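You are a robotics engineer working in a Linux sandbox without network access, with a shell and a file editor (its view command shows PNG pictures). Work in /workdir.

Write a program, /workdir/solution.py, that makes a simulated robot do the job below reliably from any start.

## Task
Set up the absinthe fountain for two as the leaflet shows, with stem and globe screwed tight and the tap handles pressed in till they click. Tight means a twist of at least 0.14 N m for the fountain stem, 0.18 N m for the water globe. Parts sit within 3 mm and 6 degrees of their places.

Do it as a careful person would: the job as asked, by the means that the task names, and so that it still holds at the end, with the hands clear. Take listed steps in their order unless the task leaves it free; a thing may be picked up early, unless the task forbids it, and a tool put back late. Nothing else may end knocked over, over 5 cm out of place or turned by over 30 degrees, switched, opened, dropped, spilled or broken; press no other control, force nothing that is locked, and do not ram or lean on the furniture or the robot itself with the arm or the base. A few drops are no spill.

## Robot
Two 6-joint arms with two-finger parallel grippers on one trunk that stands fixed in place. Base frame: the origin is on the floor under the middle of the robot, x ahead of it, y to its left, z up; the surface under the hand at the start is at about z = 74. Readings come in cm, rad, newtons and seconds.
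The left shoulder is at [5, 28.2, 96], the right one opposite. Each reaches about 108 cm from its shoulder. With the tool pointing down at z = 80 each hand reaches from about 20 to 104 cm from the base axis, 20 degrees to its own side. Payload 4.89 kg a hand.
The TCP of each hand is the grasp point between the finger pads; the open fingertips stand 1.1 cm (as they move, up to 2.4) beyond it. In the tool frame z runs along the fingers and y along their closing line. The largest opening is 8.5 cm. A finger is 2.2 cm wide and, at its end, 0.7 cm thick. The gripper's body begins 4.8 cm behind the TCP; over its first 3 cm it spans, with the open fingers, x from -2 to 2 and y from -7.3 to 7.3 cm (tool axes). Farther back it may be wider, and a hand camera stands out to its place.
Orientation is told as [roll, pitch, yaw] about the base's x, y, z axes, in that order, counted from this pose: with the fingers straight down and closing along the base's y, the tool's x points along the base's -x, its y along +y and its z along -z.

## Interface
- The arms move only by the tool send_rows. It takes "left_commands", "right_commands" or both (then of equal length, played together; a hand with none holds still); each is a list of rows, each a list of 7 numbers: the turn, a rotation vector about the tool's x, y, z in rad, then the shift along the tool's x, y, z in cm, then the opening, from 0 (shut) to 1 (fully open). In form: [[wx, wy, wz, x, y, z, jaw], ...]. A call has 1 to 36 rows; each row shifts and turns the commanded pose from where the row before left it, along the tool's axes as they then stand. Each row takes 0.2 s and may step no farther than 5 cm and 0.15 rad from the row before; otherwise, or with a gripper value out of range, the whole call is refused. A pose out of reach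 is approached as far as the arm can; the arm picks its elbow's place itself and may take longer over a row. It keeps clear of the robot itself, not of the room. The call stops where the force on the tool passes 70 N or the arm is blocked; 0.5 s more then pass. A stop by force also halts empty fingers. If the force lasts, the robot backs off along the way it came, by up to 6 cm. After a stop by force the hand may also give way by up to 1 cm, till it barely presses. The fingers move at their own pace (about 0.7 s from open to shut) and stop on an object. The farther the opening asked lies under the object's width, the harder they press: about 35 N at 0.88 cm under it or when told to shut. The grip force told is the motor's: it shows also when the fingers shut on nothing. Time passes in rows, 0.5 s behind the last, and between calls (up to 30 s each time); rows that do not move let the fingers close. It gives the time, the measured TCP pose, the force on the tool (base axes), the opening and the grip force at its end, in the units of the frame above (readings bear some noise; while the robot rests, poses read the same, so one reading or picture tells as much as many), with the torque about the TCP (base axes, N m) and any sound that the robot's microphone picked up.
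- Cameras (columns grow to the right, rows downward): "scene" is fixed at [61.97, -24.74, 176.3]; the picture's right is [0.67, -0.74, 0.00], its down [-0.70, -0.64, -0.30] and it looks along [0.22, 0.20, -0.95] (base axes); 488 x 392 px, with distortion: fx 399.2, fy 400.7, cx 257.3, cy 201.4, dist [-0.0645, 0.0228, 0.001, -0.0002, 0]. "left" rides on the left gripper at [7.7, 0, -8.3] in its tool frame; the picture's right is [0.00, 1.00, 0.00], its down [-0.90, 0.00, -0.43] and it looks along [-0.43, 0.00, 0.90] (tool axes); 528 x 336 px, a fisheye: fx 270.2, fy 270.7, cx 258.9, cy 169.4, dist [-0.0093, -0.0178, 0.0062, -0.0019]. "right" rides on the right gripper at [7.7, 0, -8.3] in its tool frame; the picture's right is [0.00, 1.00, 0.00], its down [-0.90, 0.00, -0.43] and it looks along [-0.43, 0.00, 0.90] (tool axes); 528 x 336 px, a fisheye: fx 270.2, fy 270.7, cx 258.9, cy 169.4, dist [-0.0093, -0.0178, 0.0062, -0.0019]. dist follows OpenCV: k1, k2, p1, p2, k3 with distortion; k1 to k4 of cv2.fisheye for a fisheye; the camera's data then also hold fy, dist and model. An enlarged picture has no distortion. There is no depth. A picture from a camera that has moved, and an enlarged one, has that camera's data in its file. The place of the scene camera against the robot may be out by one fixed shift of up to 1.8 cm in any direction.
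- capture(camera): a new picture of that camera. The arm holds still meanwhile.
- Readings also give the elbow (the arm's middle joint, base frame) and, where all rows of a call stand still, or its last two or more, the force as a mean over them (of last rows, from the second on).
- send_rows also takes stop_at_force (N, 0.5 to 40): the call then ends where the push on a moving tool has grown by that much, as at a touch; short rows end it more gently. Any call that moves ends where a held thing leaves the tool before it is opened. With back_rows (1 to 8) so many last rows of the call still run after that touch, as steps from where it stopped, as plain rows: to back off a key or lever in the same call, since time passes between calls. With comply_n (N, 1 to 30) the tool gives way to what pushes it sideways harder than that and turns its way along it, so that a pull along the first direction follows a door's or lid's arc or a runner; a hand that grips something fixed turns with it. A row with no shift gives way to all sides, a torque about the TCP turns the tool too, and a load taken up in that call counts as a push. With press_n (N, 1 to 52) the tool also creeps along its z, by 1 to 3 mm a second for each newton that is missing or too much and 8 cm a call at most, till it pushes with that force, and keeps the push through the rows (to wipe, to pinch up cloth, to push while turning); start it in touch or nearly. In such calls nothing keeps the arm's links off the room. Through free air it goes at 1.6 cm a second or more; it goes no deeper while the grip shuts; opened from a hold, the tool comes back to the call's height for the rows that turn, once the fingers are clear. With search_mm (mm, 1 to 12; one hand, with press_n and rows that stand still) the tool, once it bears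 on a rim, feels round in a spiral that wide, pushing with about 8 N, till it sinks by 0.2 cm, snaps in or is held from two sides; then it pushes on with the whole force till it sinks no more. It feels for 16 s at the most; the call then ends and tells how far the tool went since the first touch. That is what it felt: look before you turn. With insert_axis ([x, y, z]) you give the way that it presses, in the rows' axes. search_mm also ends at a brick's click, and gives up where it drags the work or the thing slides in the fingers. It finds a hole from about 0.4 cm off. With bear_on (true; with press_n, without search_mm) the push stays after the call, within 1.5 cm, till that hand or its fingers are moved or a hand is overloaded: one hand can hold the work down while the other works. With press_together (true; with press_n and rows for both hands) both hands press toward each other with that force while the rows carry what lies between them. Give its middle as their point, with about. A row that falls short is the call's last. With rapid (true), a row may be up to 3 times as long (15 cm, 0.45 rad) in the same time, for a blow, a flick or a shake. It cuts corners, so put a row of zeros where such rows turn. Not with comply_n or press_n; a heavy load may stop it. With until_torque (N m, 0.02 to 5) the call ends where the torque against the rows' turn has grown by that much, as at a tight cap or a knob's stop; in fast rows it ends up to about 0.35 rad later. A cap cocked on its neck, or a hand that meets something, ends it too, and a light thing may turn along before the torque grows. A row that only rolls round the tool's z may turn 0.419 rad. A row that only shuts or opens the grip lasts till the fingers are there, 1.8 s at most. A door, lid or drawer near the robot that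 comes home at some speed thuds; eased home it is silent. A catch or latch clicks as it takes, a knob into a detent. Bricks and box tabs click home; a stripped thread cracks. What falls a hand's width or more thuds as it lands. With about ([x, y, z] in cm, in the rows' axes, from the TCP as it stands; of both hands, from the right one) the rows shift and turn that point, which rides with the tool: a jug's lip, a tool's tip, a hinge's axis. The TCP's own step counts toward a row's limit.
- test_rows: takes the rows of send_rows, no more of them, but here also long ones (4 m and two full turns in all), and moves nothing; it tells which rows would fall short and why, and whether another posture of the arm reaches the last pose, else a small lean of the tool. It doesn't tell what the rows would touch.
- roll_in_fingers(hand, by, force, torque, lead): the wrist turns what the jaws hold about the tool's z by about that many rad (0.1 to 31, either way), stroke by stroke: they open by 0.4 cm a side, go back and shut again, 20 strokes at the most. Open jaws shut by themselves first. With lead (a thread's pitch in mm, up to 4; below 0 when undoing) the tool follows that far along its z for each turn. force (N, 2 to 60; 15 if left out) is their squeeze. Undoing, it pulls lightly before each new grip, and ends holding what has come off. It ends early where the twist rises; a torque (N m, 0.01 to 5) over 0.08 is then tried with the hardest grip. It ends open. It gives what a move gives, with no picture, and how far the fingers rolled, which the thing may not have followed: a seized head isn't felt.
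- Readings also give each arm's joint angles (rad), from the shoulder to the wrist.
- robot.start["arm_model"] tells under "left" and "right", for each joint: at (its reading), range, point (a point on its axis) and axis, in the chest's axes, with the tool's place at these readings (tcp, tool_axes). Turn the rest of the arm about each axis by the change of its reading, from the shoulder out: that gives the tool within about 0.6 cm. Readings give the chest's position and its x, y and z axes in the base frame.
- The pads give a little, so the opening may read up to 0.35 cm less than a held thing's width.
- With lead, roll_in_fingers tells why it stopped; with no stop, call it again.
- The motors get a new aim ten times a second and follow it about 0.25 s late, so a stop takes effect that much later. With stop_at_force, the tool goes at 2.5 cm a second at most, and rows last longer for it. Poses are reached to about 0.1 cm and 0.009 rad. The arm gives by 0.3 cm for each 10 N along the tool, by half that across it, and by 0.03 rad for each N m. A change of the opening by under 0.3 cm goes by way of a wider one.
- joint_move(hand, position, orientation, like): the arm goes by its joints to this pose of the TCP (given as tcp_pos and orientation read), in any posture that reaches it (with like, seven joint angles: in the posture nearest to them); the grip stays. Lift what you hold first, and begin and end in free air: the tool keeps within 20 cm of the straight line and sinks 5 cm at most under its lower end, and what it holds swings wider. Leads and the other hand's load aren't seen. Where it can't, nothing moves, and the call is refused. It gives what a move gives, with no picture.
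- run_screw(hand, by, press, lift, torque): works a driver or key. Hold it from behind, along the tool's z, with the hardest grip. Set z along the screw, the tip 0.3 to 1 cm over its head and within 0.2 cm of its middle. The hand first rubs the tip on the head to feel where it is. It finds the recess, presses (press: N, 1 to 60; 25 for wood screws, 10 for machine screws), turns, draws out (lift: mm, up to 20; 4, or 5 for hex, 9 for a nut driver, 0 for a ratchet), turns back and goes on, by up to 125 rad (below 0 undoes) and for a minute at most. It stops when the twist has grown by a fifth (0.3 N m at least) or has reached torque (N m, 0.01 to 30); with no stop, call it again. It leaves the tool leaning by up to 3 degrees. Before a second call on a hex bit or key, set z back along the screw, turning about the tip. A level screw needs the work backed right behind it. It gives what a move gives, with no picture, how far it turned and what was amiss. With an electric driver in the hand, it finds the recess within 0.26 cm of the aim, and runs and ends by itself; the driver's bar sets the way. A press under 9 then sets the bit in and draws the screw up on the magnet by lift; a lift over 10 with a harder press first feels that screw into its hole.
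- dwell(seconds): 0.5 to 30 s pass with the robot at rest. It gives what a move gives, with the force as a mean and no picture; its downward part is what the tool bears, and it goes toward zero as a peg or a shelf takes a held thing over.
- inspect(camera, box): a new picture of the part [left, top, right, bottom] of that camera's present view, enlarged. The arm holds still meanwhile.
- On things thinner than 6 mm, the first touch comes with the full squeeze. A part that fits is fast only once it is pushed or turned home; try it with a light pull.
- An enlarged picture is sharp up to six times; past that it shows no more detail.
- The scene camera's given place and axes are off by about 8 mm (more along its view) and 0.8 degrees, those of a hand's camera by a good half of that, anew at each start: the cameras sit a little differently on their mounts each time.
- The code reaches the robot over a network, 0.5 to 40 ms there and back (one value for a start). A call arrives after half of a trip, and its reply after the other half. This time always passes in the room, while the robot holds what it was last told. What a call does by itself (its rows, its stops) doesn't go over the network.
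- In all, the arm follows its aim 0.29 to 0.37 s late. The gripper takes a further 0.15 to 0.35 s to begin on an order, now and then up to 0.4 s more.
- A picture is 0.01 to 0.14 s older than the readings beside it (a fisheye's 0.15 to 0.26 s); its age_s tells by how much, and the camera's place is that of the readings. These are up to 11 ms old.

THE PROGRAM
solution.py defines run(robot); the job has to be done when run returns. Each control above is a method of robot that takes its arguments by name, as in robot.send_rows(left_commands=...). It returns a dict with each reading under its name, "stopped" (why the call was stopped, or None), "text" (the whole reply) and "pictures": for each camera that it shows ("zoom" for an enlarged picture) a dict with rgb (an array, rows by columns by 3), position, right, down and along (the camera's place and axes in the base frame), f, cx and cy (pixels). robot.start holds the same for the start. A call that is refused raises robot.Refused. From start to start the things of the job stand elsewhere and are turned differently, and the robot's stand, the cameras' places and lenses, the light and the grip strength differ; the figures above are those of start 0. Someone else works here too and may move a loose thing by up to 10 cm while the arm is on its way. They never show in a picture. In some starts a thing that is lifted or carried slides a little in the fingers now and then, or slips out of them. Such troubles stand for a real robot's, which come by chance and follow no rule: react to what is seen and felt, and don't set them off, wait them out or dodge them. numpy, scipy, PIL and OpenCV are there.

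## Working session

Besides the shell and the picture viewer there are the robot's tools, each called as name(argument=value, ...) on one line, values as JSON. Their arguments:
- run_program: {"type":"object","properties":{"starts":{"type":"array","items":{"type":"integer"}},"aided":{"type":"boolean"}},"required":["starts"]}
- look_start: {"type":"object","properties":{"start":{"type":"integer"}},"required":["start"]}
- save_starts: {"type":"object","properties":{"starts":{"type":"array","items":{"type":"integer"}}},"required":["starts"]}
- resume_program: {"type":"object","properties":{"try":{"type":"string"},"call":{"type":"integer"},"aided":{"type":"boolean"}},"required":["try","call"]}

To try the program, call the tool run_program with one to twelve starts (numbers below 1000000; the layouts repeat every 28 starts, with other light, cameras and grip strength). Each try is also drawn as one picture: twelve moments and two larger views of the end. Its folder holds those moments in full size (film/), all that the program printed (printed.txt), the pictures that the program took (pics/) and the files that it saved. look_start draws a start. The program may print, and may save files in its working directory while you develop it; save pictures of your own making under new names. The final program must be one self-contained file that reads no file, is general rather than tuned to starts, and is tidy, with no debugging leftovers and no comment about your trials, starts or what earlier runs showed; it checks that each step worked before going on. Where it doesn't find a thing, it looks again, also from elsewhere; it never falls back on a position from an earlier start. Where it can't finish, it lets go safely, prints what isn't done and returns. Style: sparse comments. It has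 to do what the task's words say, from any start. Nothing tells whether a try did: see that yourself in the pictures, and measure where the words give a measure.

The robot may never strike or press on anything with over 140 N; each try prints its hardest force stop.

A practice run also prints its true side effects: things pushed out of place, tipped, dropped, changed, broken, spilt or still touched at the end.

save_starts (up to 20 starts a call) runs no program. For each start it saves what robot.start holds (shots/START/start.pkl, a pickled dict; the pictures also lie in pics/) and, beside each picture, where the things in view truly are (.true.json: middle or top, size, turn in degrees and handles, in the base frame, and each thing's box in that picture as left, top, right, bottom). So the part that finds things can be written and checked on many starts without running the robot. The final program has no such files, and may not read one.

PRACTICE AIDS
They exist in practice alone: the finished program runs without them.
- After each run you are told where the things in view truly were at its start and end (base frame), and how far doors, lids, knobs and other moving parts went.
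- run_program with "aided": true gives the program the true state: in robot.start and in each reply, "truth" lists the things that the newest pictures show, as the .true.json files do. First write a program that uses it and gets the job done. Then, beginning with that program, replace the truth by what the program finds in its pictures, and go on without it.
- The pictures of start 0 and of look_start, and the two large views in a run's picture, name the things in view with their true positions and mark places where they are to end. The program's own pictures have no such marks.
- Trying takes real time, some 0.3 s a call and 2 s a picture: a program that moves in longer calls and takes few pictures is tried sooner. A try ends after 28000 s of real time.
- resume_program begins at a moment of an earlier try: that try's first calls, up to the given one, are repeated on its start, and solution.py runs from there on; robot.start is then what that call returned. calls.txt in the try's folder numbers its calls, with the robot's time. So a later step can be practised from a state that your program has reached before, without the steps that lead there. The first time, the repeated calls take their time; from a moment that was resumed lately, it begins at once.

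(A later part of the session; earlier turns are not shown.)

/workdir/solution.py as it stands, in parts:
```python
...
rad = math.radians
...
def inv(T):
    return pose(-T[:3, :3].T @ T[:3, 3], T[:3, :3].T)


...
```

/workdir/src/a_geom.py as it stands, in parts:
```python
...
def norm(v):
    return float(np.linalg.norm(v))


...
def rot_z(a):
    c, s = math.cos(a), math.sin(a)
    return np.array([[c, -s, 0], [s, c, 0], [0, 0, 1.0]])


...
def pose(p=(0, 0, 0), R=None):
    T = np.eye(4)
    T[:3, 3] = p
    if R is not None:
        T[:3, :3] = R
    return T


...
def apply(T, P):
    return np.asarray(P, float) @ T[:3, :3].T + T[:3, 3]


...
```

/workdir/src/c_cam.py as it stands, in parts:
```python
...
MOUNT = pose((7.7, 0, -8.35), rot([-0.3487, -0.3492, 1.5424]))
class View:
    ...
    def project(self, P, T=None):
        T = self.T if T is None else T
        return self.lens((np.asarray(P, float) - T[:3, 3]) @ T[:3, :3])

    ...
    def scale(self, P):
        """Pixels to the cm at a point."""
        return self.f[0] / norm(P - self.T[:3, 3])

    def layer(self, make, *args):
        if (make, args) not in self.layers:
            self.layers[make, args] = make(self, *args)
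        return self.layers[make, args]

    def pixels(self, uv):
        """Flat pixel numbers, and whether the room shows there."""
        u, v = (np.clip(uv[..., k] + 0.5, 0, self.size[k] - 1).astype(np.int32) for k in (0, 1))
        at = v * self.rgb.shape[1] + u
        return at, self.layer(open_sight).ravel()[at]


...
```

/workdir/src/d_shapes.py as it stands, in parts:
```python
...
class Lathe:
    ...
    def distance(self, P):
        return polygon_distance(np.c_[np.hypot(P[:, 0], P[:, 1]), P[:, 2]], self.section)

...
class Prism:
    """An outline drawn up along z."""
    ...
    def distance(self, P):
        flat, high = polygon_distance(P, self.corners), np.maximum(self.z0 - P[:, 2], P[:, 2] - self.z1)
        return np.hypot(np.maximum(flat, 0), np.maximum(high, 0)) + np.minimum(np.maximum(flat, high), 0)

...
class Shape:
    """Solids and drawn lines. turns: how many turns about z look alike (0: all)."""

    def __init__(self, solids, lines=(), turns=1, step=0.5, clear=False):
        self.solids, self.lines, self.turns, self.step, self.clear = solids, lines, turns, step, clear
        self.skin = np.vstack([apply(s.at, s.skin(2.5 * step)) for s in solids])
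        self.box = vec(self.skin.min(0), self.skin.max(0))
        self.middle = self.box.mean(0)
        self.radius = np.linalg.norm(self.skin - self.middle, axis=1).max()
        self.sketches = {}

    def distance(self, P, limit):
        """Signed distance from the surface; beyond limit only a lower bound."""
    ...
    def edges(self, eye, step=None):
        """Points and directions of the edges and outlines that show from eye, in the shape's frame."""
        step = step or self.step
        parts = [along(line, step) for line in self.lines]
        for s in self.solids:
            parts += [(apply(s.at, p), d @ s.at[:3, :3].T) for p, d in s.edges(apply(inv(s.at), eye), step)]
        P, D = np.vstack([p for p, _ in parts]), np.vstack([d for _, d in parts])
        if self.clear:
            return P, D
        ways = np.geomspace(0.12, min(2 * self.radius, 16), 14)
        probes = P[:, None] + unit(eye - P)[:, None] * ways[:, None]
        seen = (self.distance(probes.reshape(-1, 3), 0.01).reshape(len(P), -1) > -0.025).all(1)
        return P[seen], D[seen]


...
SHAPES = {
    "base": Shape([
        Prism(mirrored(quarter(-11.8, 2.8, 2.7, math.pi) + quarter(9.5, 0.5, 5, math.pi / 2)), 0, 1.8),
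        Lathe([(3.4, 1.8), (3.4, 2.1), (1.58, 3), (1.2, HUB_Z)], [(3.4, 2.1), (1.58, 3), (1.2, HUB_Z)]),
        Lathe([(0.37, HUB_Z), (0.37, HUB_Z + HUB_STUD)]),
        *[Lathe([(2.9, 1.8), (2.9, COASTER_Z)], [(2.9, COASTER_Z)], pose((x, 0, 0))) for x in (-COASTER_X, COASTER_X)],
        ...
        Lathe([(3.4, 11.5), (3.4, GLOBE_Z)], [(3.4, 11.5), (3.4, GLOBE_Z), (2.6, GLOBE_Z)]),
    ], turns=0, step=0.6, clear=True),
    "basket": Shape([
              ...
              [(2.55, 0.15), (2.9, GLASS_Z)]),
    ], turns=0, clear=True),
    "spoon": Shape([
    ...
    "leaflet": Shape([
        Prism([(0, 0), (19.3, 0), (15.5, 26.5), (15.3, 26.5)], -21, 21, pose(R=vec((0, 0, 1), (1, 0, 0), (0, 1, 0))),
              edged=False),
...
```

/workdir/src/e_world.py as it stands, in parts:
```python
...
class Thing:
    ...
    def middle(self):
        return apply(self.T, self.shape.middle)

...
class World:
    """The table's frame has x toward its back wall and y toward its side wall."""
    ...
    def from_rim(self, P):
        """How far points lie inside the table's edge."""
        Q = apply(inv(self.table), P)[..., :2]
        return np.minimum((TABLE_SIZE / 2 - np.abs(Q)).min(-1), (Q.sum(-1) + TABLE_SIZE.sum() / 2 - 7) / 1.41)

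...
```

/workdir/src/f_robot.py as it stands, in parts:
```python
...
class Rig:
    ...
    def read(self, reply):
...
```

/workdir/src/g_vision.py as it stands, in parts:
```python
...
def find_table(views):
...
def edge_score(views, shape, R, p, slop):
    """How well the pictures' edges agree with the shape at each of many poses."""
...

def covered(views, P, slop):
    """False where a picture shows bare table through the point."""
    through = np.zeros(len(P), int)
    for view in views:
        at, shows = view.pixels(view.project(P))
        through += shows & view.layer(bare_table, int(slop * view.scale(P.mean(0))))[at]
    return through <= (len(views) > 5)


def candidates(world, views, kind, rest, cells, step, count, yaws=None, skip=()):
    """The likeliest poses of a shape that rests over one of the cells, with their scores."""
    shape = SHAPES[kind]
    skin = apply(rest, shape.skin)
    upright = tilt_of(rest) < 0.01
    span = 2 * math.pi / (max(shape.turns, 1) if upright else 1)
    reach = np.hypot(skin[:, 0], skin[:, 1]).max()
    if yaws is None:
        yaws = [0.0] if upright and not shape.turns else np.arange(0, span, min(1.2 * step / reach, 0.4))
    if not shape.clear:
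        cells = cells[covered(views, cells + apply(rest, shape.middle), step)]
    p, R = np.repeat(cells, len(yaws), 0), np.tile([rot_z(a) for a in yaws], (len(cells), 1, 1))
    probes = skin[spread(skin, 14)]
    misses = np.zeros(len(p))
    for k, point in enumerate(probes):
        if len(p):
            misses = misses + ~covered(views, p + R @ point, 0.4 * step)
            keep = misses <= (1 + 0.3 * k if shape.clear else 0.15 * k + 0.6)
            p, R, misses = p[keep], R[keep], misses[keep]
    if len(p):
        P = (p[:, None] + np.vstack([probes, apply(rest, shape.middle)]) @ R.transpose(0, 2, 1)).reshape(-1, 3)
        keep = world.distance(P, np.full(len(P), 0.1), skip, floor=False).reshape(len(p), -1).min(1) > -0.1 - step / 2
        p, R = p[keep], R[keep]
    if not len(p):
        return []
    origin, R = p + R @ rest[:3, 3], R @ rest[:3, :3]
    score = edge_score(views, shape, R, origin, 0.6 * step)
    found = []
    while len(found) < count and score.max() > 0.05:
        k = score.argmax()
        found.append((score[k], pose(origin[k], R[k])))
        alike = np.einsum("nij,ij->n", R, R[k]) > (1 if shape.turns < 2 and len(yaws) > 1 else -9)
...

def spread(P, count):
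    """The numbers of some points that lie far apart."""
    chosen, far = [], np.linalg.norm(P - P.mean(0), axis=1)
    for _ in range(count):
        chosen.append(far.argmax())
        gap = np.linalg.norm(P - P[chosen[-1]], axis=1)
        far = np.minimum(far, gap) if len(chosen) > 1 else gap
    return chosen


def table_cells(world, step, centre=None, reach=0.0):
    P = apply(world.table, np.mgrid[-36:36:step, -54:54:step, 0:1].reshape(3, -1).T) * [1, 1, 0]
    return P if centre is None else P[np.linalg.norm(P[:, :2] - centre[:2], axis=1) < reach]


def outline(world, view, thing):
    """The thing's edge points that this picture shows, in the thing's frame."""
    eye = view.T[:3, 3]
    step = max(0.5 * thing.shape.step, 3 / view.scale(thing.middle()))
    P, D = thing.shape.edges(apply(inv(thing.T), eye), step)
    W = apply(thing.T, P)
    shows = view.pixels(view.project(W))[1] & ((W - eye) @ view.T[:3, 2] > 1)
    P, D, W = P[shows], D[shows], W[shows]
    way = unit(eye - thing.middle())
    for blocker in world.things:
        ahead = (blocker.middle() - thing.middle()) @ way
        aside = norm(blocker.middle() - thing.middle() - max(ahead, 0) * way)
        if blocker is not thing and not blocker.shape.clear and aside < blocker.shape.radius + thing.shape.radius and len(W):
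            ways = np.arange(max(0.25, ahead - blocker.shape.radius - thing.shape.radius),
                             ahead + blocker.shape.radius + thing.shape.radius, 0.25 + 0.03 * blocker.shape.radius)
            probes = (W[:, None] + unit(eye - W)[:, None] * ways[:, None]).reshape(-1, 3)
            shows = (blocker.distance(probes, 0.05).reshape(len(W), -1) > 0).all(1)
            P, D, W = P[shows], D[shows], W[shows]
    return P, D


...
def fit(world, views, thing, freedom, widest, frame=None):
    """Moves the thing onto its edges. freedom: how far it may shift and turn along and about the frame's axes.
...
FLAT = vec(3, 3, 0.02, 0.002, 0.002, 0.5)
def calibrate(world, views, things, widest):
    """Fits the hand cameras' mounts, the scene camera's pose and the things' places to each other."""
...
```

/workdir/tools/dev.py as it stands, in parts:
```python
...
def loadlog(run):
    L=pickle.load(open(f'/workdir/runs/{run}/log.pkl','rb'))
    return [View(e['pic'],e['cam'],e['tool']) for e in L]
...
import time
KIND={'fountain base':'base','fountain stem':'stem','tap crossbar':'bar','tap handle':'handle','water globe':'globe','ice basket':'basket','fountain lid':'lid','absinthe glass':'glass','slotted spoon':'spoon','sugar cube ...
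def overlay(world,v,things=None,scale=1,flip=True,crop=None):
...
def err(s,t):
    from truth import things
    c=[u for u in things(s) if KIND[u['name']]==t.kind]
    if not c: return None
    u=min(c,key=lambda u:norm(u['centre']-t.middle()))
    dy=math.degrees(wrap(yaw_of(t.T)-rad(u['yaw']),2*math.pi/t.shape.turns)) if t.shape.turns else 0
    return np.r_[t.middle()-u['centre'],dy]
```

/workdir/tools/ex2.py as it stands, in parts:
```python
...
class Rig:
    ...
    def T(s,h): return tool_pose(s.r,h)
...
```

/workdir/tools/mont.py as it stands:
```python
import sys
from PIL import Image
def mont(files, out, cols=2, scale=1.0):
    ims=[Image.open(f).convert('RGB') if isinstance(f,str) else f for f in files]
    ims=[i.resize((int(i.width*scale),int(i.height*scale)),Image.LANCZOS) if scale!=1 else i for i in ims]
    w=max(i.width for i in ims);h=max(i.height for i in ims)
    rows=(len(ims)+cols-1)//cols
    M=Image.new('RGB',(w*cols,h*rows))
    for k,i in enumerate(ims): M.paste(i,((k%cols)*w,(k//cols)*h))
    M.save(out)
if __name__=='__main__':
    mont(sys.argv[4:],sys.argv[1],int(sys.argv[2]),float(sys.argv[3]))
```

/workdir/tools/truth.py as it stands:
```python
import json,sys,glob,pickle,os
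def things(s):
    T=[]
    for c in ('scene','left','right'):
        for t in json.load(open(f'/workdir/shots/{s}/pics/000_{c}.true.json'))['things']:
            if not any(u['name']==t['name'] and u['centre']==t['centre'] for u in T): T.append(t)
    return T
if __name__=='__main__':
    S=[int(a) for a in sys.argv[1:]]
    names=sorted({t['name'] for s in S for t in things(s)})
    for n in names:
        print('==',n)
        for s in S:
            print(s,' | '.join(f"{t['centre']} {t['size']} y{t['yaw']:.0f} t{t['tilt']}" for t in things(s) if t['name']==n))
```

View /workdir/view/a.png

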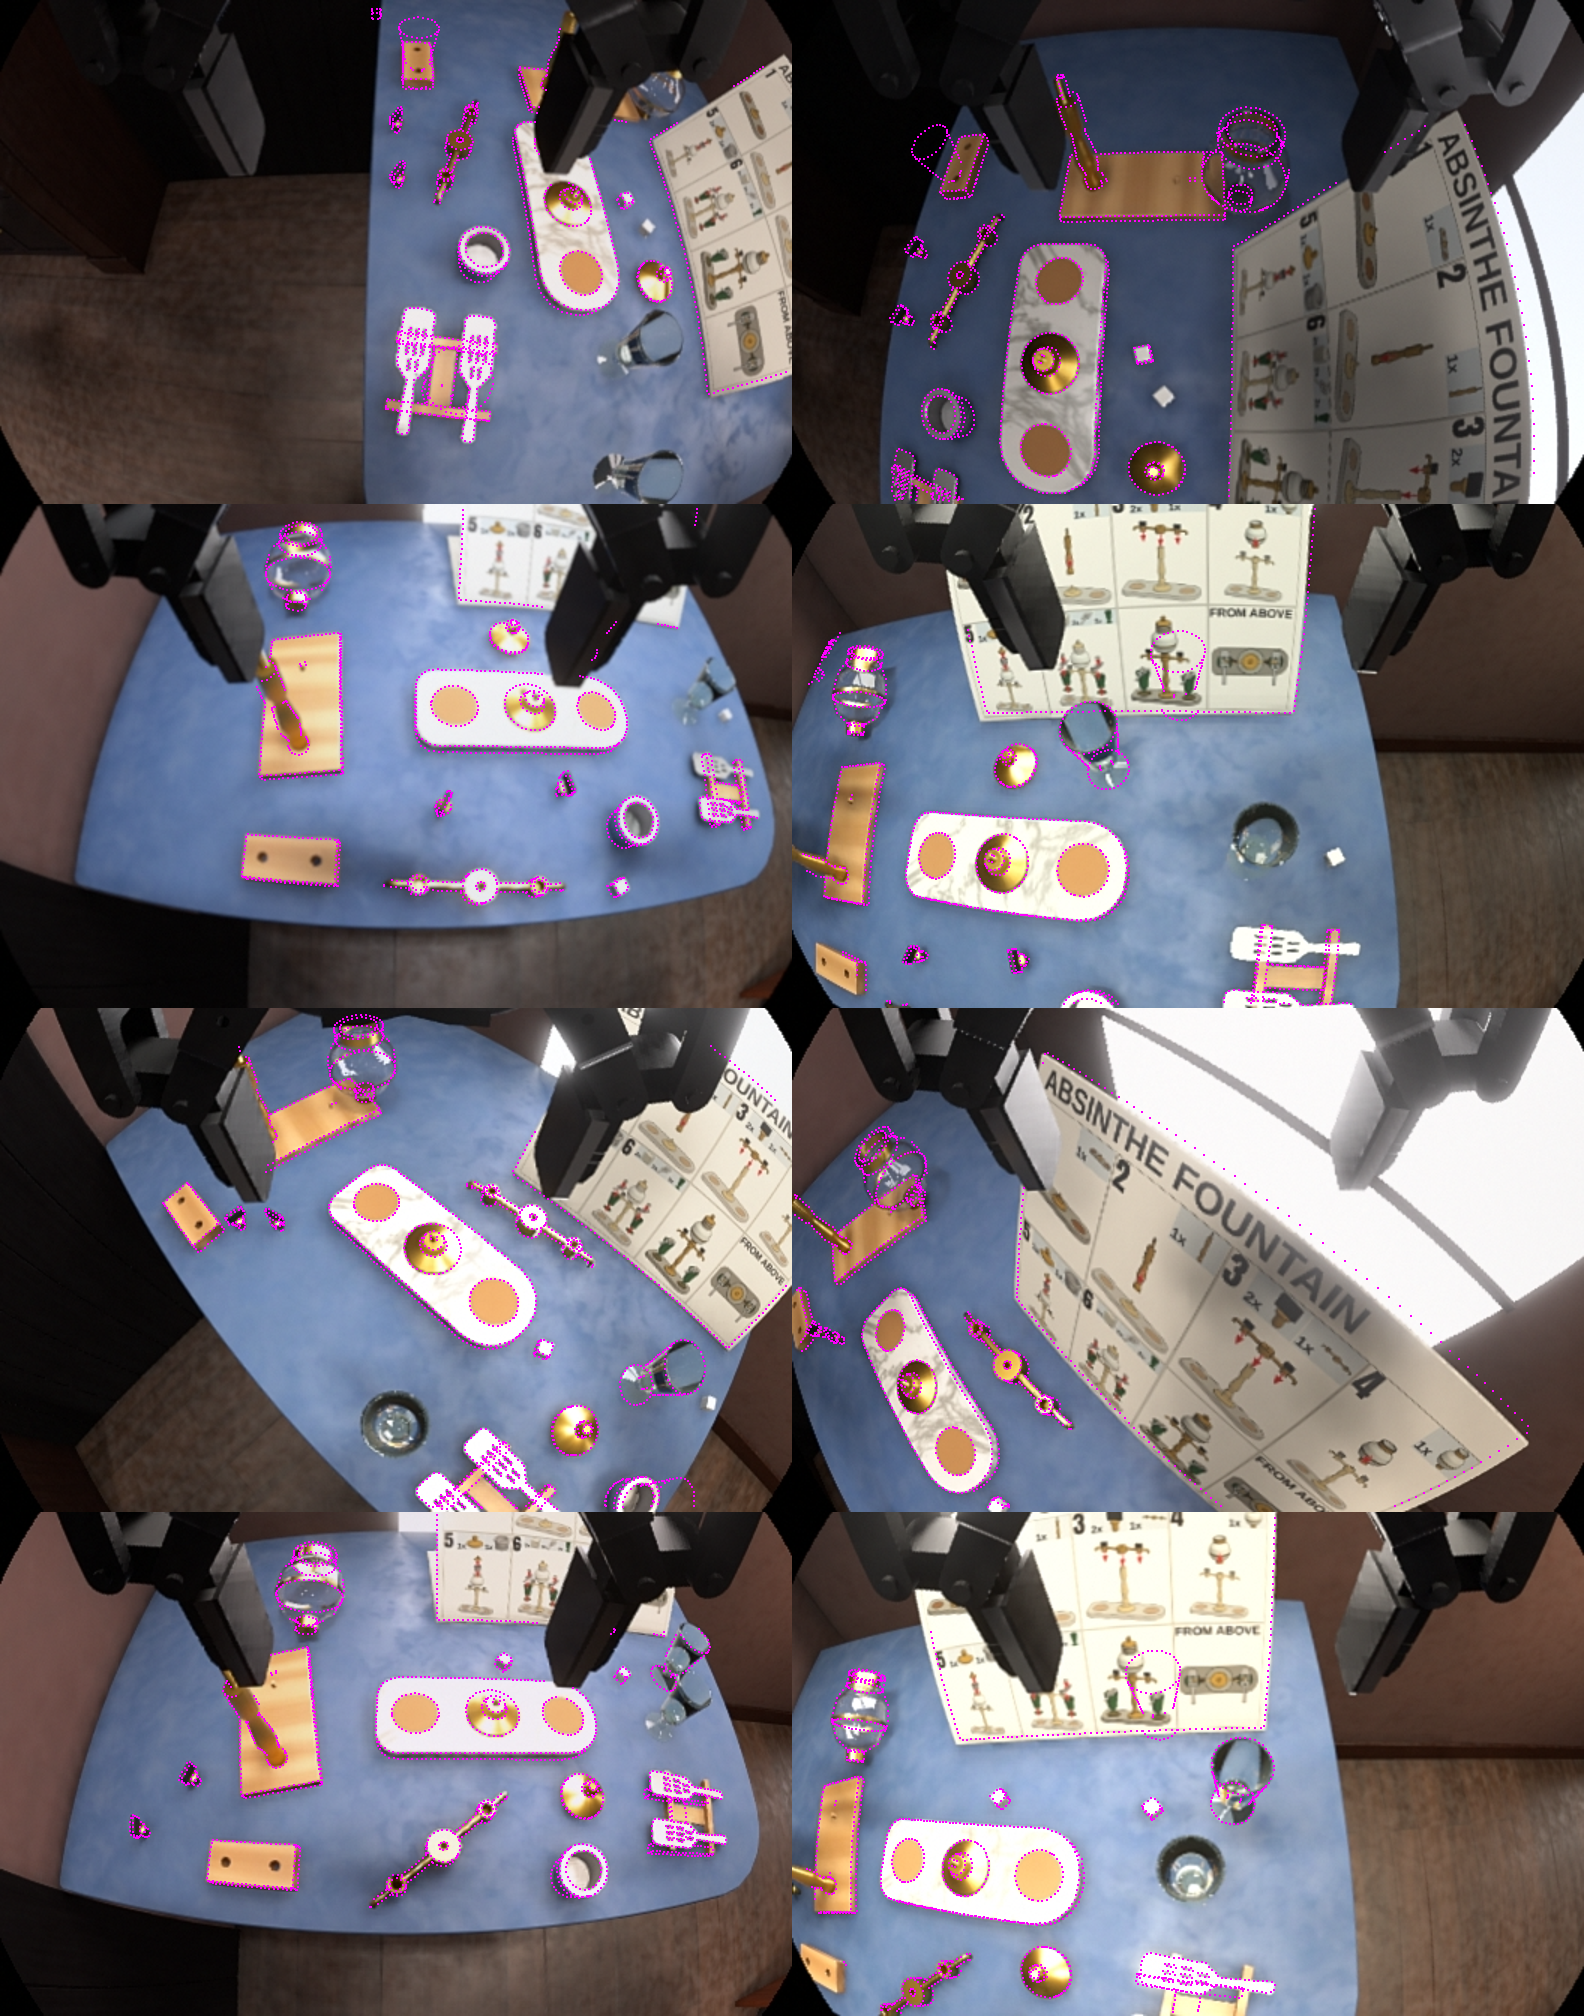

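```bash
J=/tmp/bash_jobs.1000/cee15ef464fe; cat $J/stdout $J/stderr; cat $J/rc 2>/dev/null; ps aux | grep t1.py | head -3; free -m
```

```text
4 board 4.6 0.7 0.56 0.81  | 0.57 0.80  | 0.34 0.50 
4 drying block 5.9 0.5 0.64 0.79  | 0.33 0.43  | 0.33 0.42 
4 spoon 32.1 0.4 0.56 0.53 [-0.3 -0.2 -0.1  0.4] | 0.52 0.46 [-0.4 -0.2 -0.1  0.3] | 0.31 0.37 [ 79.2  -7.5  -0.1 103.5] | 0.30 0.38 [ 79.2  -4.8  -0.1 105. ]
4 spoon rest 5.0 0.6 0.43 0.49 [-0.3 -0.2  0.   0.5] | 0.20 0.37 [ 47.1 -41.5  -0.  -83. ] | 0.18 0.31 [ 50.4 -40.5   0.   82.5]
4 basket 1.0 0.4 0.52 0.53 [-0.2 -0.2  0.1  0. ] | 0.35 0.22 [ 38.7 -52.2   0.1   0. ] | 0.22 0.23 [35.7  6.5  0.   0. ]
4 lid 0.9 0.5 0.55 0.54 [-0.3 -0.2  0.   0. ] | 0.23 0.18 [-9.5 27.2 -0.   0. ] | 0.19 0.16 [ 36.3 -13.3  -0.    0. ]
4 bar 22.5 0.7 0.46 0.41 [-0.3 -0.1 -0.   0.2] | 0.16 0.27 [ 48.4 -25.8  -0.  -70.5] | 0.16 0.26 [ 48.2 -31.8  -0.  -67.7]
4 stem 1.4 0.5 0.41 0.52 [ 0.  -0.4  0.   0. ] | 0.30 0.24 [-1.  -0.3  0.1  0. ] | 0.27 0.26 [ 0.7 -1.2  0.   0. ]
4 globe 73.7 0.4 0.33 0.49 [-0.3 -0.1  0.   0. ] | 0.27 0.44 [-1.   0.1  1.2  0. ] | 0.22 0.39 [ 1.6 -0.7 -1.5  0. ]
4 glass 1.2 0.6 0.15 0.17 [45.3 22.9 -0.   0. ] | 0.16 0.15 [-2.6 20.7  0.   0. ] | 0.13 0.15 [41.6 -0.6  0.   0. ] | 0.11 0.15 [41.3  2.7  0.   0. ]
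4 sugar 12.4 0.3 0.46 0.44 [-0.3 -0.2  0.   0.5] | 0.39 0.45 [ 43.6  36.9  -0.  -14.8] | 0.39 0.43 [ 45.8  36.9   0.  -12.4] | 0.38 0.43 [ 43.3  36.9  -0.  -14.8]
4 handle 22.4 0.4 0.46 0.43 [-0.2 -0.1 -0.   0.4] | 0.45 0.40 [-0.2 -0.  -0.  -0.4] | 0.35 0.39 [39.9  3.9 -0.  31.2] | 0.34 0.40 [35.2  4.2 -0.  35.6]
10 board 3.0 0.4 0.63 0.87  | 0.63 0.84  | 0.12 0.29 
10 drying block 3.3 0.5 0.66 0.75 [-0.2 -0.   0.  -0.5] | 0.34 0.47 [12.3  0.1 -0.   5.7] | 0.34 0.45 [ 25.5  -1.2  -0.  -83.8]
10 spoon 17.9 0.2 0.49 0.45 [-0.1 -0.2 -0.1  0.5] | 0.35 0.47 [ 44.9  91.3  -0.1 -87.4] | 0.30 0.39 [ 34.3  91.5  -0.1 -86.6] | 0.26 0.39 [ 41.   91.6  -0.1 -84.7]
10 spoon rest 2.6 0.3 0.38 0.41 [-0.2 -0.3  0.   0.1] | 0.19 0.26 [46.4 86.8  0.  42. ] | 0.16 0.26 [ 47.8 -10.3   0.   -6.1]
10 basket 0.5 0.3 0.59 0.64 [-0.2 -0.2  0.1  0. ] | 0.20 0.20 [  0.6 -15.6   0.1   0. ] | 0.17 0.22 [ 52.6 -34.2   0.    0. ]
10 lid 0.4 0.4 0.50 0.57 [-0.  -0.1  0.   0. ] | 0.25 0.23 [-25.8 -31.5   0.    0. ] | 0.22 0.24 [-26.7 -28.5   0.    0. ]
10 bar 13.6 0.7 0.51 0.50 [-0.3 -0.1  0.   0.3] | 0.23 0.24 [ 42.5 -20.1   0.    3.7] | 0.18 0.24 [52.1 49.8 -0.  89.3]
10 stem 0.9 0.2 0.37 0.44 [-0.7 -0.   0.1  0. ] | 0.00 0.22 [ 45.5 -27.4   0.1   0. ] | 0.00 0.20 [ 45.5 -29.9   0.1   0. ]
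10 globe 59.7 0.4 0.32 0.42 [-0.2 -0.   0.   0. ] | 0.22 0.32 [-0.2  0.1  0.2  0. ] | 0.19 0.34 [-0.9 -0.3  0.2  0. ]
10 glass 0.9 0.4 0.35 0.26 [-0.1 -0.1  0.   0. ] | 0.22 0.15 [ 9.2 -8.6  0.   0. ] | 0.17 0.17 [ 8.8 -5.2  0.   0. ] | 0.15 0.15 [4.6 4.2 0.  0. ]
10 sugar 9.0 0.3 0.46 0.46 [-0.3 -0.1  0.  -1.7] | 0.32 0.30 [55.2 67.   0.  16.3] | 0.30 0.29 [55.4 67.2 -0.  17.9] | 0.26 0.27 [-17.3   0.3   0.  -28. ]
10 handle 19.7 0.4 0.46 0.37 [-0.3 -0.1  0.   4.4] | 0.42 0.36 [-0.3 -0.1  0.  -2.5] | 0.00 0.32 [ 50.9 -43.   -0.   80.1] | 0.00 0.27 [ 52.  -20.6  -0.  -13. ]
11 board 3.4 0.4 0.53 0.76  | 0.53 0.75  | 0.28 0.47 
11 drying block 4.1 0.3 0.63 0.75 [-0.2  0.1  0.   0.4] | 0.32 0.46 [ 11.8  -8.7  -0.  -12.3] | 0.21 0.37 [ 14.2 -16.5  -0.   74.5]
11 spoon 27.7 0.4 0.60 0.53 [-0.2 -0.1 -0.1  0.1] | 0.60 0.45 [-0.2 -0.  -0.1  0.1] | 0.41 0.43 [59.6 58.1 -0.1 95.9] | 0.34 0.40 [43.6 26.6 -0.1 77.7]
11 spoon rest 5.0 0.5 0.43 0.41 [-0.2 -0.   0.  -0.1] | 0.31 0.34 [ -3.2   5.   -0.  -88.1] | 0.21 0.35 [ 36.5  -8.7   0.  -83.1]
11 basket 0.7 0.3 0.63 0.54 [-0.2 -0.   0.1  0. ] | 0.18 0.19 [64.3 33.4  0.   0. ] | 0.08 0.15 [96.9 35.3  0.   0. ]
11 lid 0.7 0.4 0.62 0.65 [-0.2 -0.   0.   0. ] | 0.19 0.16 [-8.1 11.  -0.   0. ] | 0.16 0.17 [68.5 27.7  0.   0. ]
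11 bar 20.7 0.9 0.53 0.50 [-0.2 -0.1  0.  -0.1] | 0.21 0.26 [ -6.6 -16.    0.   -9.9] | 0.17 0.28 [25.5 66.  -0.  88.7]
11 stem 1.5 0.5 0.51 0.52 [-0.3  0.1  0.1  0. ] | 0.38 0.31 [0.  0.4 0.  0. ] | 0.28 0.27 [-1.   0.3  0.1  0. ]
11 globe 74.3 0.5 0.30 0.48 [0.3 0.1 0.  0. ] | 0.22 0.41 [ 0.1  0.3 -1.2  0. ] | 0.18 0.31 [ 3.7  0.5 -2.7  0. ]
11 glass 1.3 0.4 0.40 0.21 [-0.1  0.   0.   0. ] | 0.16 0.21 [-14.2   3.1   0.    0. ] | 0.15 0.18 [43.  22.4  0.   0. ] | 0.12 0.15 [40.7 21.8  0.   0. ]
11 sugar 10.9 0.2 0.41 0.39 [-0.2 -0.   0.   1.1] | 0.34 0.37 [-23.4  23.3  -0.   24.4] | 0.37 0.33 [-23.4  22.5   0.   24.8] | 0.29 0.36 [-33.3   0.9  -0.   23.7]
11 handle 20.8 0.4 0.47 0.39 [-0.3  0.1  0.  -2.7] | 0.44 0.40 [-0.2  0.2 -0.   1.1] | 0.38 0.35 [ 18.3  34.5  -0.  -71.9] | 0.37 0.29 [ 18.3  34.4  -0.  -71.8]
17 board 2.7 0.4 0.65 0.72 [ -0.1  -0.2   0.  -89.7] | 0.65 0.70 [-0.1 -0.2  0.  90.3] | 0.18 0.25 [ -27.6    0.4    0.  -102. ]
17 drying block 2.6 0.3 0.71 0.84 [-0.1 -0.2  0.  -0.1] | 0.36 0.51 [11.5 -1.9 -0.  10.9] | 0.37 0.46 [26.8  1.  -0.  11.9]
17 spoon 17.2 0.2 0.43 0.45 [-0.1 -0.3 -0.1  0.7] | 0.47 0.37 [-0.1 -0.3 -0.1  1. ] | 0.00 0.31 [  50.    17.6   -0.1 -166. ] | 0.00 0.30 [51.  11.1 -0.1 15. ]
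17 spoon rest 2.2 0.4 0.25 0.42  | 0.17 0.22  | 0.12 0.22 
17 basket 0.4 0.3 0.60 0.66 [-0.1 -0.2  0.1  0. ] | 0.21 0.19 [  3.3 -14.7   0.1   0. ] | 0.17 0.17 [  3.5 -17.8   0.1   0. ]
17 lid 0.3 0.4 0.57 0.66 [-0.1 -0.2  0.   0. ] | 0.21 0.27 [ -5.4 -12.3   0.    0. ] | 0.23 0.25 [ -3.3 -19.1   0.    0. ]
17 bar 11.8 0.8 0.54 0.46 [-0.2 -0.2  0.   0.4] | 0.22 0.22 [ 36.1 -21.3   0.  -38. ] | 0.20 0.21 [ 34.9 -32.5  -0.  -37.4]
17 stem 1.0 0.4 0.59 0.53 [-0.2 -0.1  0.1  0. ] | 0.31 0.24 [44.9 17.4  0.1  0. ] | 0.25 0.23 [ 48.8 -12.2   0.1   0. ]
17 globe 38.6 0.3 0.33 0.45 [-0.  -0.3  0.   0. ] | 0.22 0.32 [-0.1 -0.2  0.2  0. ] | 0.18 0.31 [-0.2 -0.3  0.2  0. ]
17 glass 0.7 0.3 0.41 0.39 [-0.  -0.3  0.   0. ] | 0.19 0.19 [10.9  8.5 -0.   0. ] | 0.18 0.20 [11.2 20.8  0.   0. ] | 0.00 0.17 [30.3 11.8  0.   0. ]
17 sugar 7.3 0.3 0.36 0.36 [-0.2 -0.2  0.  -1. ] | 0.37 0.30 [-0.  -0.3  0.   0.8] | 0.22 0.27 [-36.2  -0.1  -0.   44. ] | 0.18 0.27 [ 5.4 28.6 -0.  19.3]
17 handle 15.8 0.4 0.44 0.36 [-0.3 -0.1 -0.  -2.6] | 0.43 0.36 [-0.2 -0.  -0.  -2. ] | 0.32 0.23 [ 32.3 -74.4  -0.    1.6] | 0.31 0.23 [ 32.9 -74.4  -0.    3. ]
0
agent     2015  0.0  0.0   4320  2668 ?        S    19:02   0:00 grep t1.py
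               total        used        free      shared  buff/cache   available
Mem:            3987         261        3832          13          35        3726
Swap:              0           0           0
```

```bash
cd /workdir
cat > /tmp/t2.py <<'E'
exec(open('/workdir/tools/dev.py').read())
from truth import things
ims=[]
for s in (4,10,11,17):
  V=loadlog(f'007_start{s}')
  for v in V:
    if v.tool is not None: v.T=v.tool@MOUNT
  w=World(); H=[v for v in V if v.tool is not None]
  w.table=find_table(V)
  u=[u for u in things(s) if u['name']=='fountain base'][0]
  b=Thing('base',pose((*u['centre'][:2],74),rot_z(rad(u['yaw'])))); w.things=[b]
  calibrate(w,H,[b],0.8)
  for u in things(s):
    if u['name']=='absinthe glass':
      g=Thing('glass',pose((*u['centre'][:2],74))); q=fit(w,H,g,FLAT,0.2); print(s,q,err(s,g),edge_score(H,g.shape,g.T[None,:3,:3],g.T[None,:3,3],0.3))
      S=sorted(H,key=lambda v:-len(outline(w,v,g)[0])*v.scale(g.middle()))[:3]
      ims+=[overlay(w,v,[g],scale=4,crop=g).resize((300,300)) for v in S]
mont(ims,'/workdir/view/a.png',6)
E
timeout 300 python3 /tmp/t2.py
```

```text
4 0.24991568035658085 [-0.472 -0.023  0.004  0.   ] [0.446]
4 0.4177864531389881 [-0.389 -0.263  0.012  0.   ] [0.585]
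10 0.253146836057519 [-0.209 -0.304  0.001  0.   ] [0.383]
10 0.3287594842378109 [-0.17  -0.136  0.006  0.   ] [0.365]
11 0.3944559033315445 [-0.235  0.127  0.006  0.   ] [0.551]
11 0.40068555480261375 [-0.217  0.02   0.005  0.   ] [0.539]
17 0.40732916056441193 [-0.06  -0.303  0.001  0.   ] [0.421]
17 0.34162196333584993 [-0.129 -0.278  0.005  0.   ] [0.435]
```

View /workdir/view/a.png

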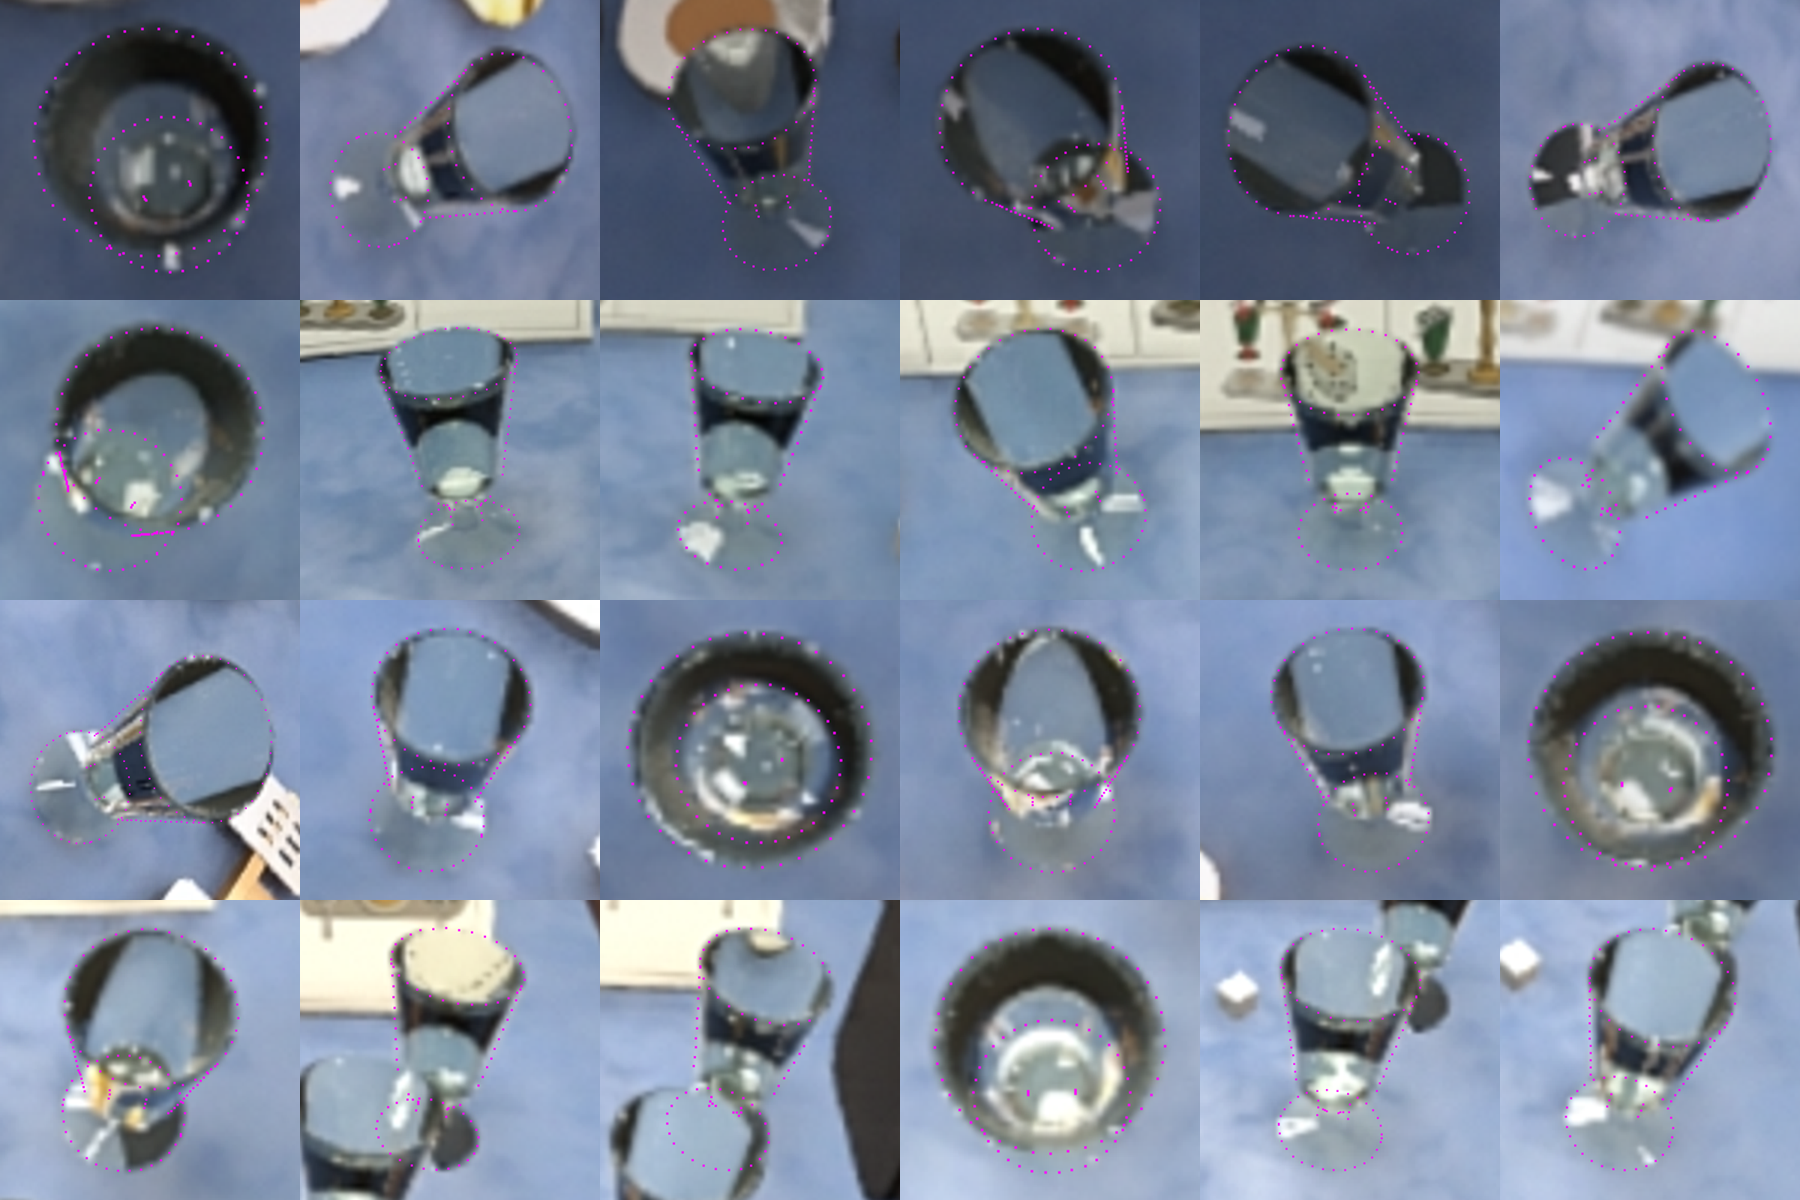

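```bash
cd /workdir && python3 - <<'E'
s=open('src/g_vision.py').read()
a=s.index('def covered(');b=s.index('def spread(')
s=s[:a]+'''def covered(views, P, slop):
    """Whether points are in sight and hardly any picture shows bare table through them."""
    through, seen = np.zeros((2, len(P)), int)
    for view in views:
        at, shows = view.pixels(view.project(P))
        through += shows & view.layer(bare_table, int(slop * view.scale(P.mean(0))))[at]
        seen += shows
    return (through <= 0.15 * seen) & (seen > 0)


def candidates(world, views, kind, rest, cells, step, count, yaws=None):
    """The likeliest poses of a shape that rests over one of the cells, with their scores."""
    shape = SHAPES[kind]
    skin = apply(rest, shape.skin)
    upright = abs(rest[2, 2]) > 0.999
    reach = np.hypot(skin[:, 0], skin[:, 1]).max()
    if yaws is None:
        span = 2 * math.pi / (max(shape.turns, 1) if upright else 1)
        yaws = [0.0] if upright and not shape.turns else np.arange(0, span, min(1.2 * step / reach, 0.4))
    outer = skin[spread(skin, 12)]
    probes, slop = (apply(rest, shape.core), 0.8 + step / 2) if shape.core else (outer, 0.4 * step)
    cells = cells[covered(views, cells + apply(rest, shape.middle), 2.5 if shape.core else step)]
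    turns = np.array([rot_z(a) for a in yaws])
    cell, turn = (a.ravel() for a in np.indices((len(cells), len(yaws))))
    misses = np.zeros(len(cell))
    for k, point in enumerate(probes):
        if len(cell):
            misses = misses + ~covered(views, cells[cell] + (turns @ point)[turn], slop)
            keep = misses <= 0.15 * k + 0.5
            cell, turn, misses = cell[keep], turn[keep], misses[keep]
    if len(cell):
        P = cells[cell][:, None] + (np.vstack([outer, apply(rest, shape.middle)]) @ turns.transpose(0, 2, 1))[turn]
        gap = world.distance(P.reshape(-1, 3), np.full(P.size // 3, 0.1), floor=False).reshape(len(P), -1)
        keep = (gap.min(1) > -0.1 - step / 2) & (world.from_rim(P).min(1) > -3)
        cell, turn = cell[keep], turn[keep]
    if not len(cell):
        return []
    p, R = cells[cell], turns[turn]
    origin, R = p + R @ rest[:3, 3], R @ rest[:3, :3]
    score = edge_score(views, shape, R, origin, 0.6 * step)
    found = []
    while len(found) < count and score.max() > 0.1:
        k = score.argmax()
        found.append((score[k], pose(origin[k], R[k])))
        alike = np.einsum("nij,ij->n", R, R[k]) > (1 if shape.turns < 2 and len(yaws) > 1 else -9)
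        score[(np.linalg.norm(p - p[k], axis=1) < 0.4 * reach + 2 * step) & alike] = 0
    return found


'''+s[b:]
a=s.index('def table_cells(');b=s.index('def outline(')
s=s[:a]+'''def table_cells(world, step, centre=None, reach=0.0):
    """A grid over the part of the table that is not behind the leaflet."""
    P = apply(world.table, np.mgrid[-35:35:step, -53:53:step, 0:1].reshape(3, -1).T) * [1, 1, 0]
    keep = world.from_rim(P) > 0.5
    if centre is not None:
        keep &= np.linalg.norm(P[:, :2] - centre[:2], axis=1) < reach
    for leaflet in world.all("leaflet"):
        Q = apply(inv(leaflet.T), P)
        keep &= (Q[:, 1] < -0.5) | (np.abs(Q[:, 0]) > 22 + 0.15 * Q[:, 1])
    return P[keep]


'''+s[b:]
s=s.replace("if blocker is not thing and not blocker.shape.clear and aside","if blocker is not thing and aside")
open('src/g_vision.py','w').write(s)
s=open('src/d_shapes.py').read()
s=s.replace('''    """Solids and drawn lines. turns: how many turns about z look alike (0: all)."""

    def __init__(self, solids, lines=(), turns=1, step=0.5, clear=False):
        self.solids, self.lines, self.turns, self.step, self.clear = solids, lines, turns, step, clear''','''    """Solids and drawn lines. turns: how many turns about z look alike (0: all); core: where a clear thing shows."""

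    def __init__(self, solids, lines=(), turns=1, step=0.5, core=None):
        self.solids, self.lines, self.turns, self.step, self.core = solids, lines, turns, step, core''')
s=s.replace('''        if self.clear:
            return P, D
''','')
s=s.replace("], turns=0, step=0.6, clear=True),","], turns=0, step=0.6, core=[(0, 0, 0.7), (3.3, 0, 12.5), (-3.3, 0, 12.5), (0, 3.3, 12.5), (0, -3.3, 12.5)]),")
s=s.replace("], turns=0, clear=True),","], turns=0, core=[(0, 0, 2.5), (0, 0, 4), (2.4, 0, 9), (-2.4, 0, 9), (0, 2.4, 9), (0, -2.4, 9)]),")
s=s.replace('''Prism([(0, 0), (19.3, 0), (15.5, 26.5), (15.3, 26.5)], -21, 21,''','''Prism([(0, 0), (19.3, 0), (16, 26.8), (15.4, 26.8)], -21.5, 21.5,''')
open('src/d_shapes.py','w').write(s)
E
sed -i 's/for s in (4,10,11,17):/for s in map(int,sys.argv[1:]):/' /tmp/t1.py; (timeout 250 python3 /tmp/t1.py 11 17 > /tmp/o2 2>&1 &  timeout 250 python3 /tmp/t1.py 4 10; wait; cat /tmp/o2) | cut -c1-150
```

```text
11 board 1.7 0.8 0.53 0.73  | 0.53 0.69  | 0.08 0.17 
11 drying block 2.3 0.5 0.63 0.71 [-0.2  0.1  0.   0.4] | 0.28 0.45 [ 11.9  -8.7  -0.  -12.5] | 0.22 0.36 [ 14.1 -16.5  -0.   72.9]
11 spoon 7.1 0.6 0.60 0.52 [-0.2 -0.1 -0.1  0.1] | 0.60 0.45 [-0.2 -0.  -0.1  0.1] | 0.32 0.38 [43.7 26.7 -0.1 75.2] | 0.31 0.35 [46.3 22.8 -0.1 74.8]
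11 spoon rest 1.1 0.8 0.43 0.48 [-0.2 -0.1  0.  -0.1] | 0.30 0.38 [ -3.1   5.2  -0.  -88.3] | 0.17 0.22 [ -7.6   4.4   0.  -89. ]
11 basket 0.3 0.5 0.18 0.20 [ 1.1 15.9  0.   0. ] | 0.15 0.17 [ 3.2 17.5  0.   0. ] | 0.12 0.12 [74.5 59.2  0.1  0. ]
11 lid 0.4 0.6 0.61 0.76 [-0.2 -0.   0.   0. ] | 0.24 0.24 [-4.2  9.5  0.   0. ] | 0.12 0.25 [-7.7 14.2 -0.   0. ]
11 bar 4.2 0.8 0.53 0.45 [-0.2 -0.1  0.  -0.1] | 0.18 0.21 [28.1 63.6 -0.  87.2] | 0.16 0.22 [33.6 59.  -0.  83.7]
11 stem 0.5 0.5 0.52 0.52 [-0.2  0.1  0.1  0. ] | 0.33 0.29 [ 0.1 -0.5  0.1  0. ] | 0.24 0.26 [ 4.9 36.2  0.   0. ]
11 globe 24.0 0.7 0.33 0.50 [-0.1  0.1  0.1  0. ] | 0.22 0.42 [ 0.9  0.1 -1.1  0. ] | 0.19 0.38 [ 3.7  0.8 -2.7  0. ]
11 glass 1.2 0.7 0.44 0.30 [-0.2  0.1  0.   0. ] | 0.44 0.22 [-0.2  0.   0.   0. ] | 0.16 0.16 [19.1  2.2 -0.   0. ] | 0.17 0.14 [20.1 -1.8 -0.   0. ]
11 sugar 3.1 0.4 0.40 0.38 [-0.2 -0.   0.   1.1] | 0.34 0.33 [-23.4  23.5  -0.   24.7] | 0.35 0.32 [-23.4  22.5   0.   25.1] | 0.29 0.31 [-33.3   0.9 
11 handle 4.6 0.7 0.47 0.40 [-0.3  0.1  0.  -3. ] | 0.44 0.40 [-0.2  0.2 -0.   1.1] | 0.37 0.30 [ 18.3  34.5  -0.  -71.5] | 0.37 0.26 [ 18.2  34.3  -0
17 board 1.8 0.7 0.65 0.68 [-0.1 -0.2  0.  90.3] | 0.65 0.66 [ -0.1  -0.2   0.  -89.7] | 0.31 0.51 [ 22.9 -54.4  -0.  -12.3]
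17 drying block 3.9 0.5 0.71 0.55 [-0.1 -0.2  0.  -0.1] | 0.37 0.42 [26.8  1.1 -0.  11.8] | 0.30 0.44 [ 42.9 -50.    0.   87.9]
17 spoon 21.4 0.6 0.43 0.42 [-0.1 -0.3 -0.1  0.7] | 0.47 0.37 [-0.1 -0.3 -0.1  0.9] | 0.37 0.42 [29.2  4.1 -0.1  5.4] | 0.35 0.40 [  29.6   10.8   -0.
17 spoon rest 3.3 1.1 0.39 0.39  | 0.25 0.37  | 0.22 0.31 
17 basket 1.3 1.5 0.60 0.66 [-0.1 -0.2  0.1  0. ] | 0.23 0.18 [ 40.8 -11.5   0.    0. ] | 0.18 0.17 [ 47.  -20.6   0.    0. ]
17 lid 0.7 0.6 0.57 0.62 [-0.1 -0.2  0.   0. ] | 0.22 0.24 [ -5.3 -12.3   0.    0. ] | 0.23 0.22 [ 31.3 -10.7   0.    0. ]
17 bar 10.9 1.0 0.54 0.44 [-0.2 -0.2  0.   0.4] | 0.21 0.20 [ 34.9 -21.7  -0.  -32.1] | 0.20 0.20 [ 34.9 -32.5  -0.  -37.4]
17 stem 0.5 0.6 0.59 0.53 [-0.2 -0.1  0.1  0. ] | 0.22 0.20 [ 26.3 -47.4   0.1   0. ] | 0.20 0.21 [ 24.2 -38.3   0.1   0. ]
17 globe 43.0 1.2 0.21 0.32 [ -0.5 -42.1   0.    0. ] | 0.19 0.28 [  3.9 -56.3   0.    0. ] | 0.19 0.27 [ -0.2 -54.    0.    0. ]
17 glass 1.2 0.6 0.44 0.38 [-0.  -0.3  0.   0. ] | 0.15 0.16 [12.   3.2  0.   0. ] | 0.15 0.16 [-16.3   4.    0.    0. ] | 0.13 0.15 [14.1  7.9  0.   
17 sugar 7.8 0.7 0.36 0.39 [-0.2 -0.2  0.  -1.1] | 0.36 0.30 [-0.  -0.3 -0.   0.1] | 0.23 0.29 [ 19.1   2.5  -0.  -29.8] | 0.00 0.29 [ 17.9   3.4   0.
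17 handle 14.8 0.6 0.43 0.38 [-0.2 -0.  -0.  -3.1] | 0.44 0.33 [-0.3 -0.1 -0.  -2.3] | 0.26 0.31 [ 34.6 -58.3  -0.   22.1] | 0.00 0.35 [ 32.8 -57.9  -Traceback (most recent call last):
  File "/tmp/t1.py", line 11, in <module>
    C=candidates(w,H,kind,resting(SHAPES[kind]),table_cells(w,step),step,3,yaws)
  File "/workdir/src/g_vision.py", line 102, in candidates
    score = edge_score(views, shape, R, origin, 0.6 * step)
  File "/workdir/src/g_vision.py", line 50, in edge_score
    sketches = np.array([sketch(shape, k) for k in keys])
                         ~~~~~~^^^^^^^^^^
  File "/workdir/src/g_vision.py", line 38, in sketch
    shape.sketches[key] = np.stack([P[pick], P[pick] + 0.1 * D[pick]]).reshape(-1, 3).astype(np.float32)
                                    ~^^^^^^
IndexError: index 0 is out of bounds for axis 0 with size 0
```

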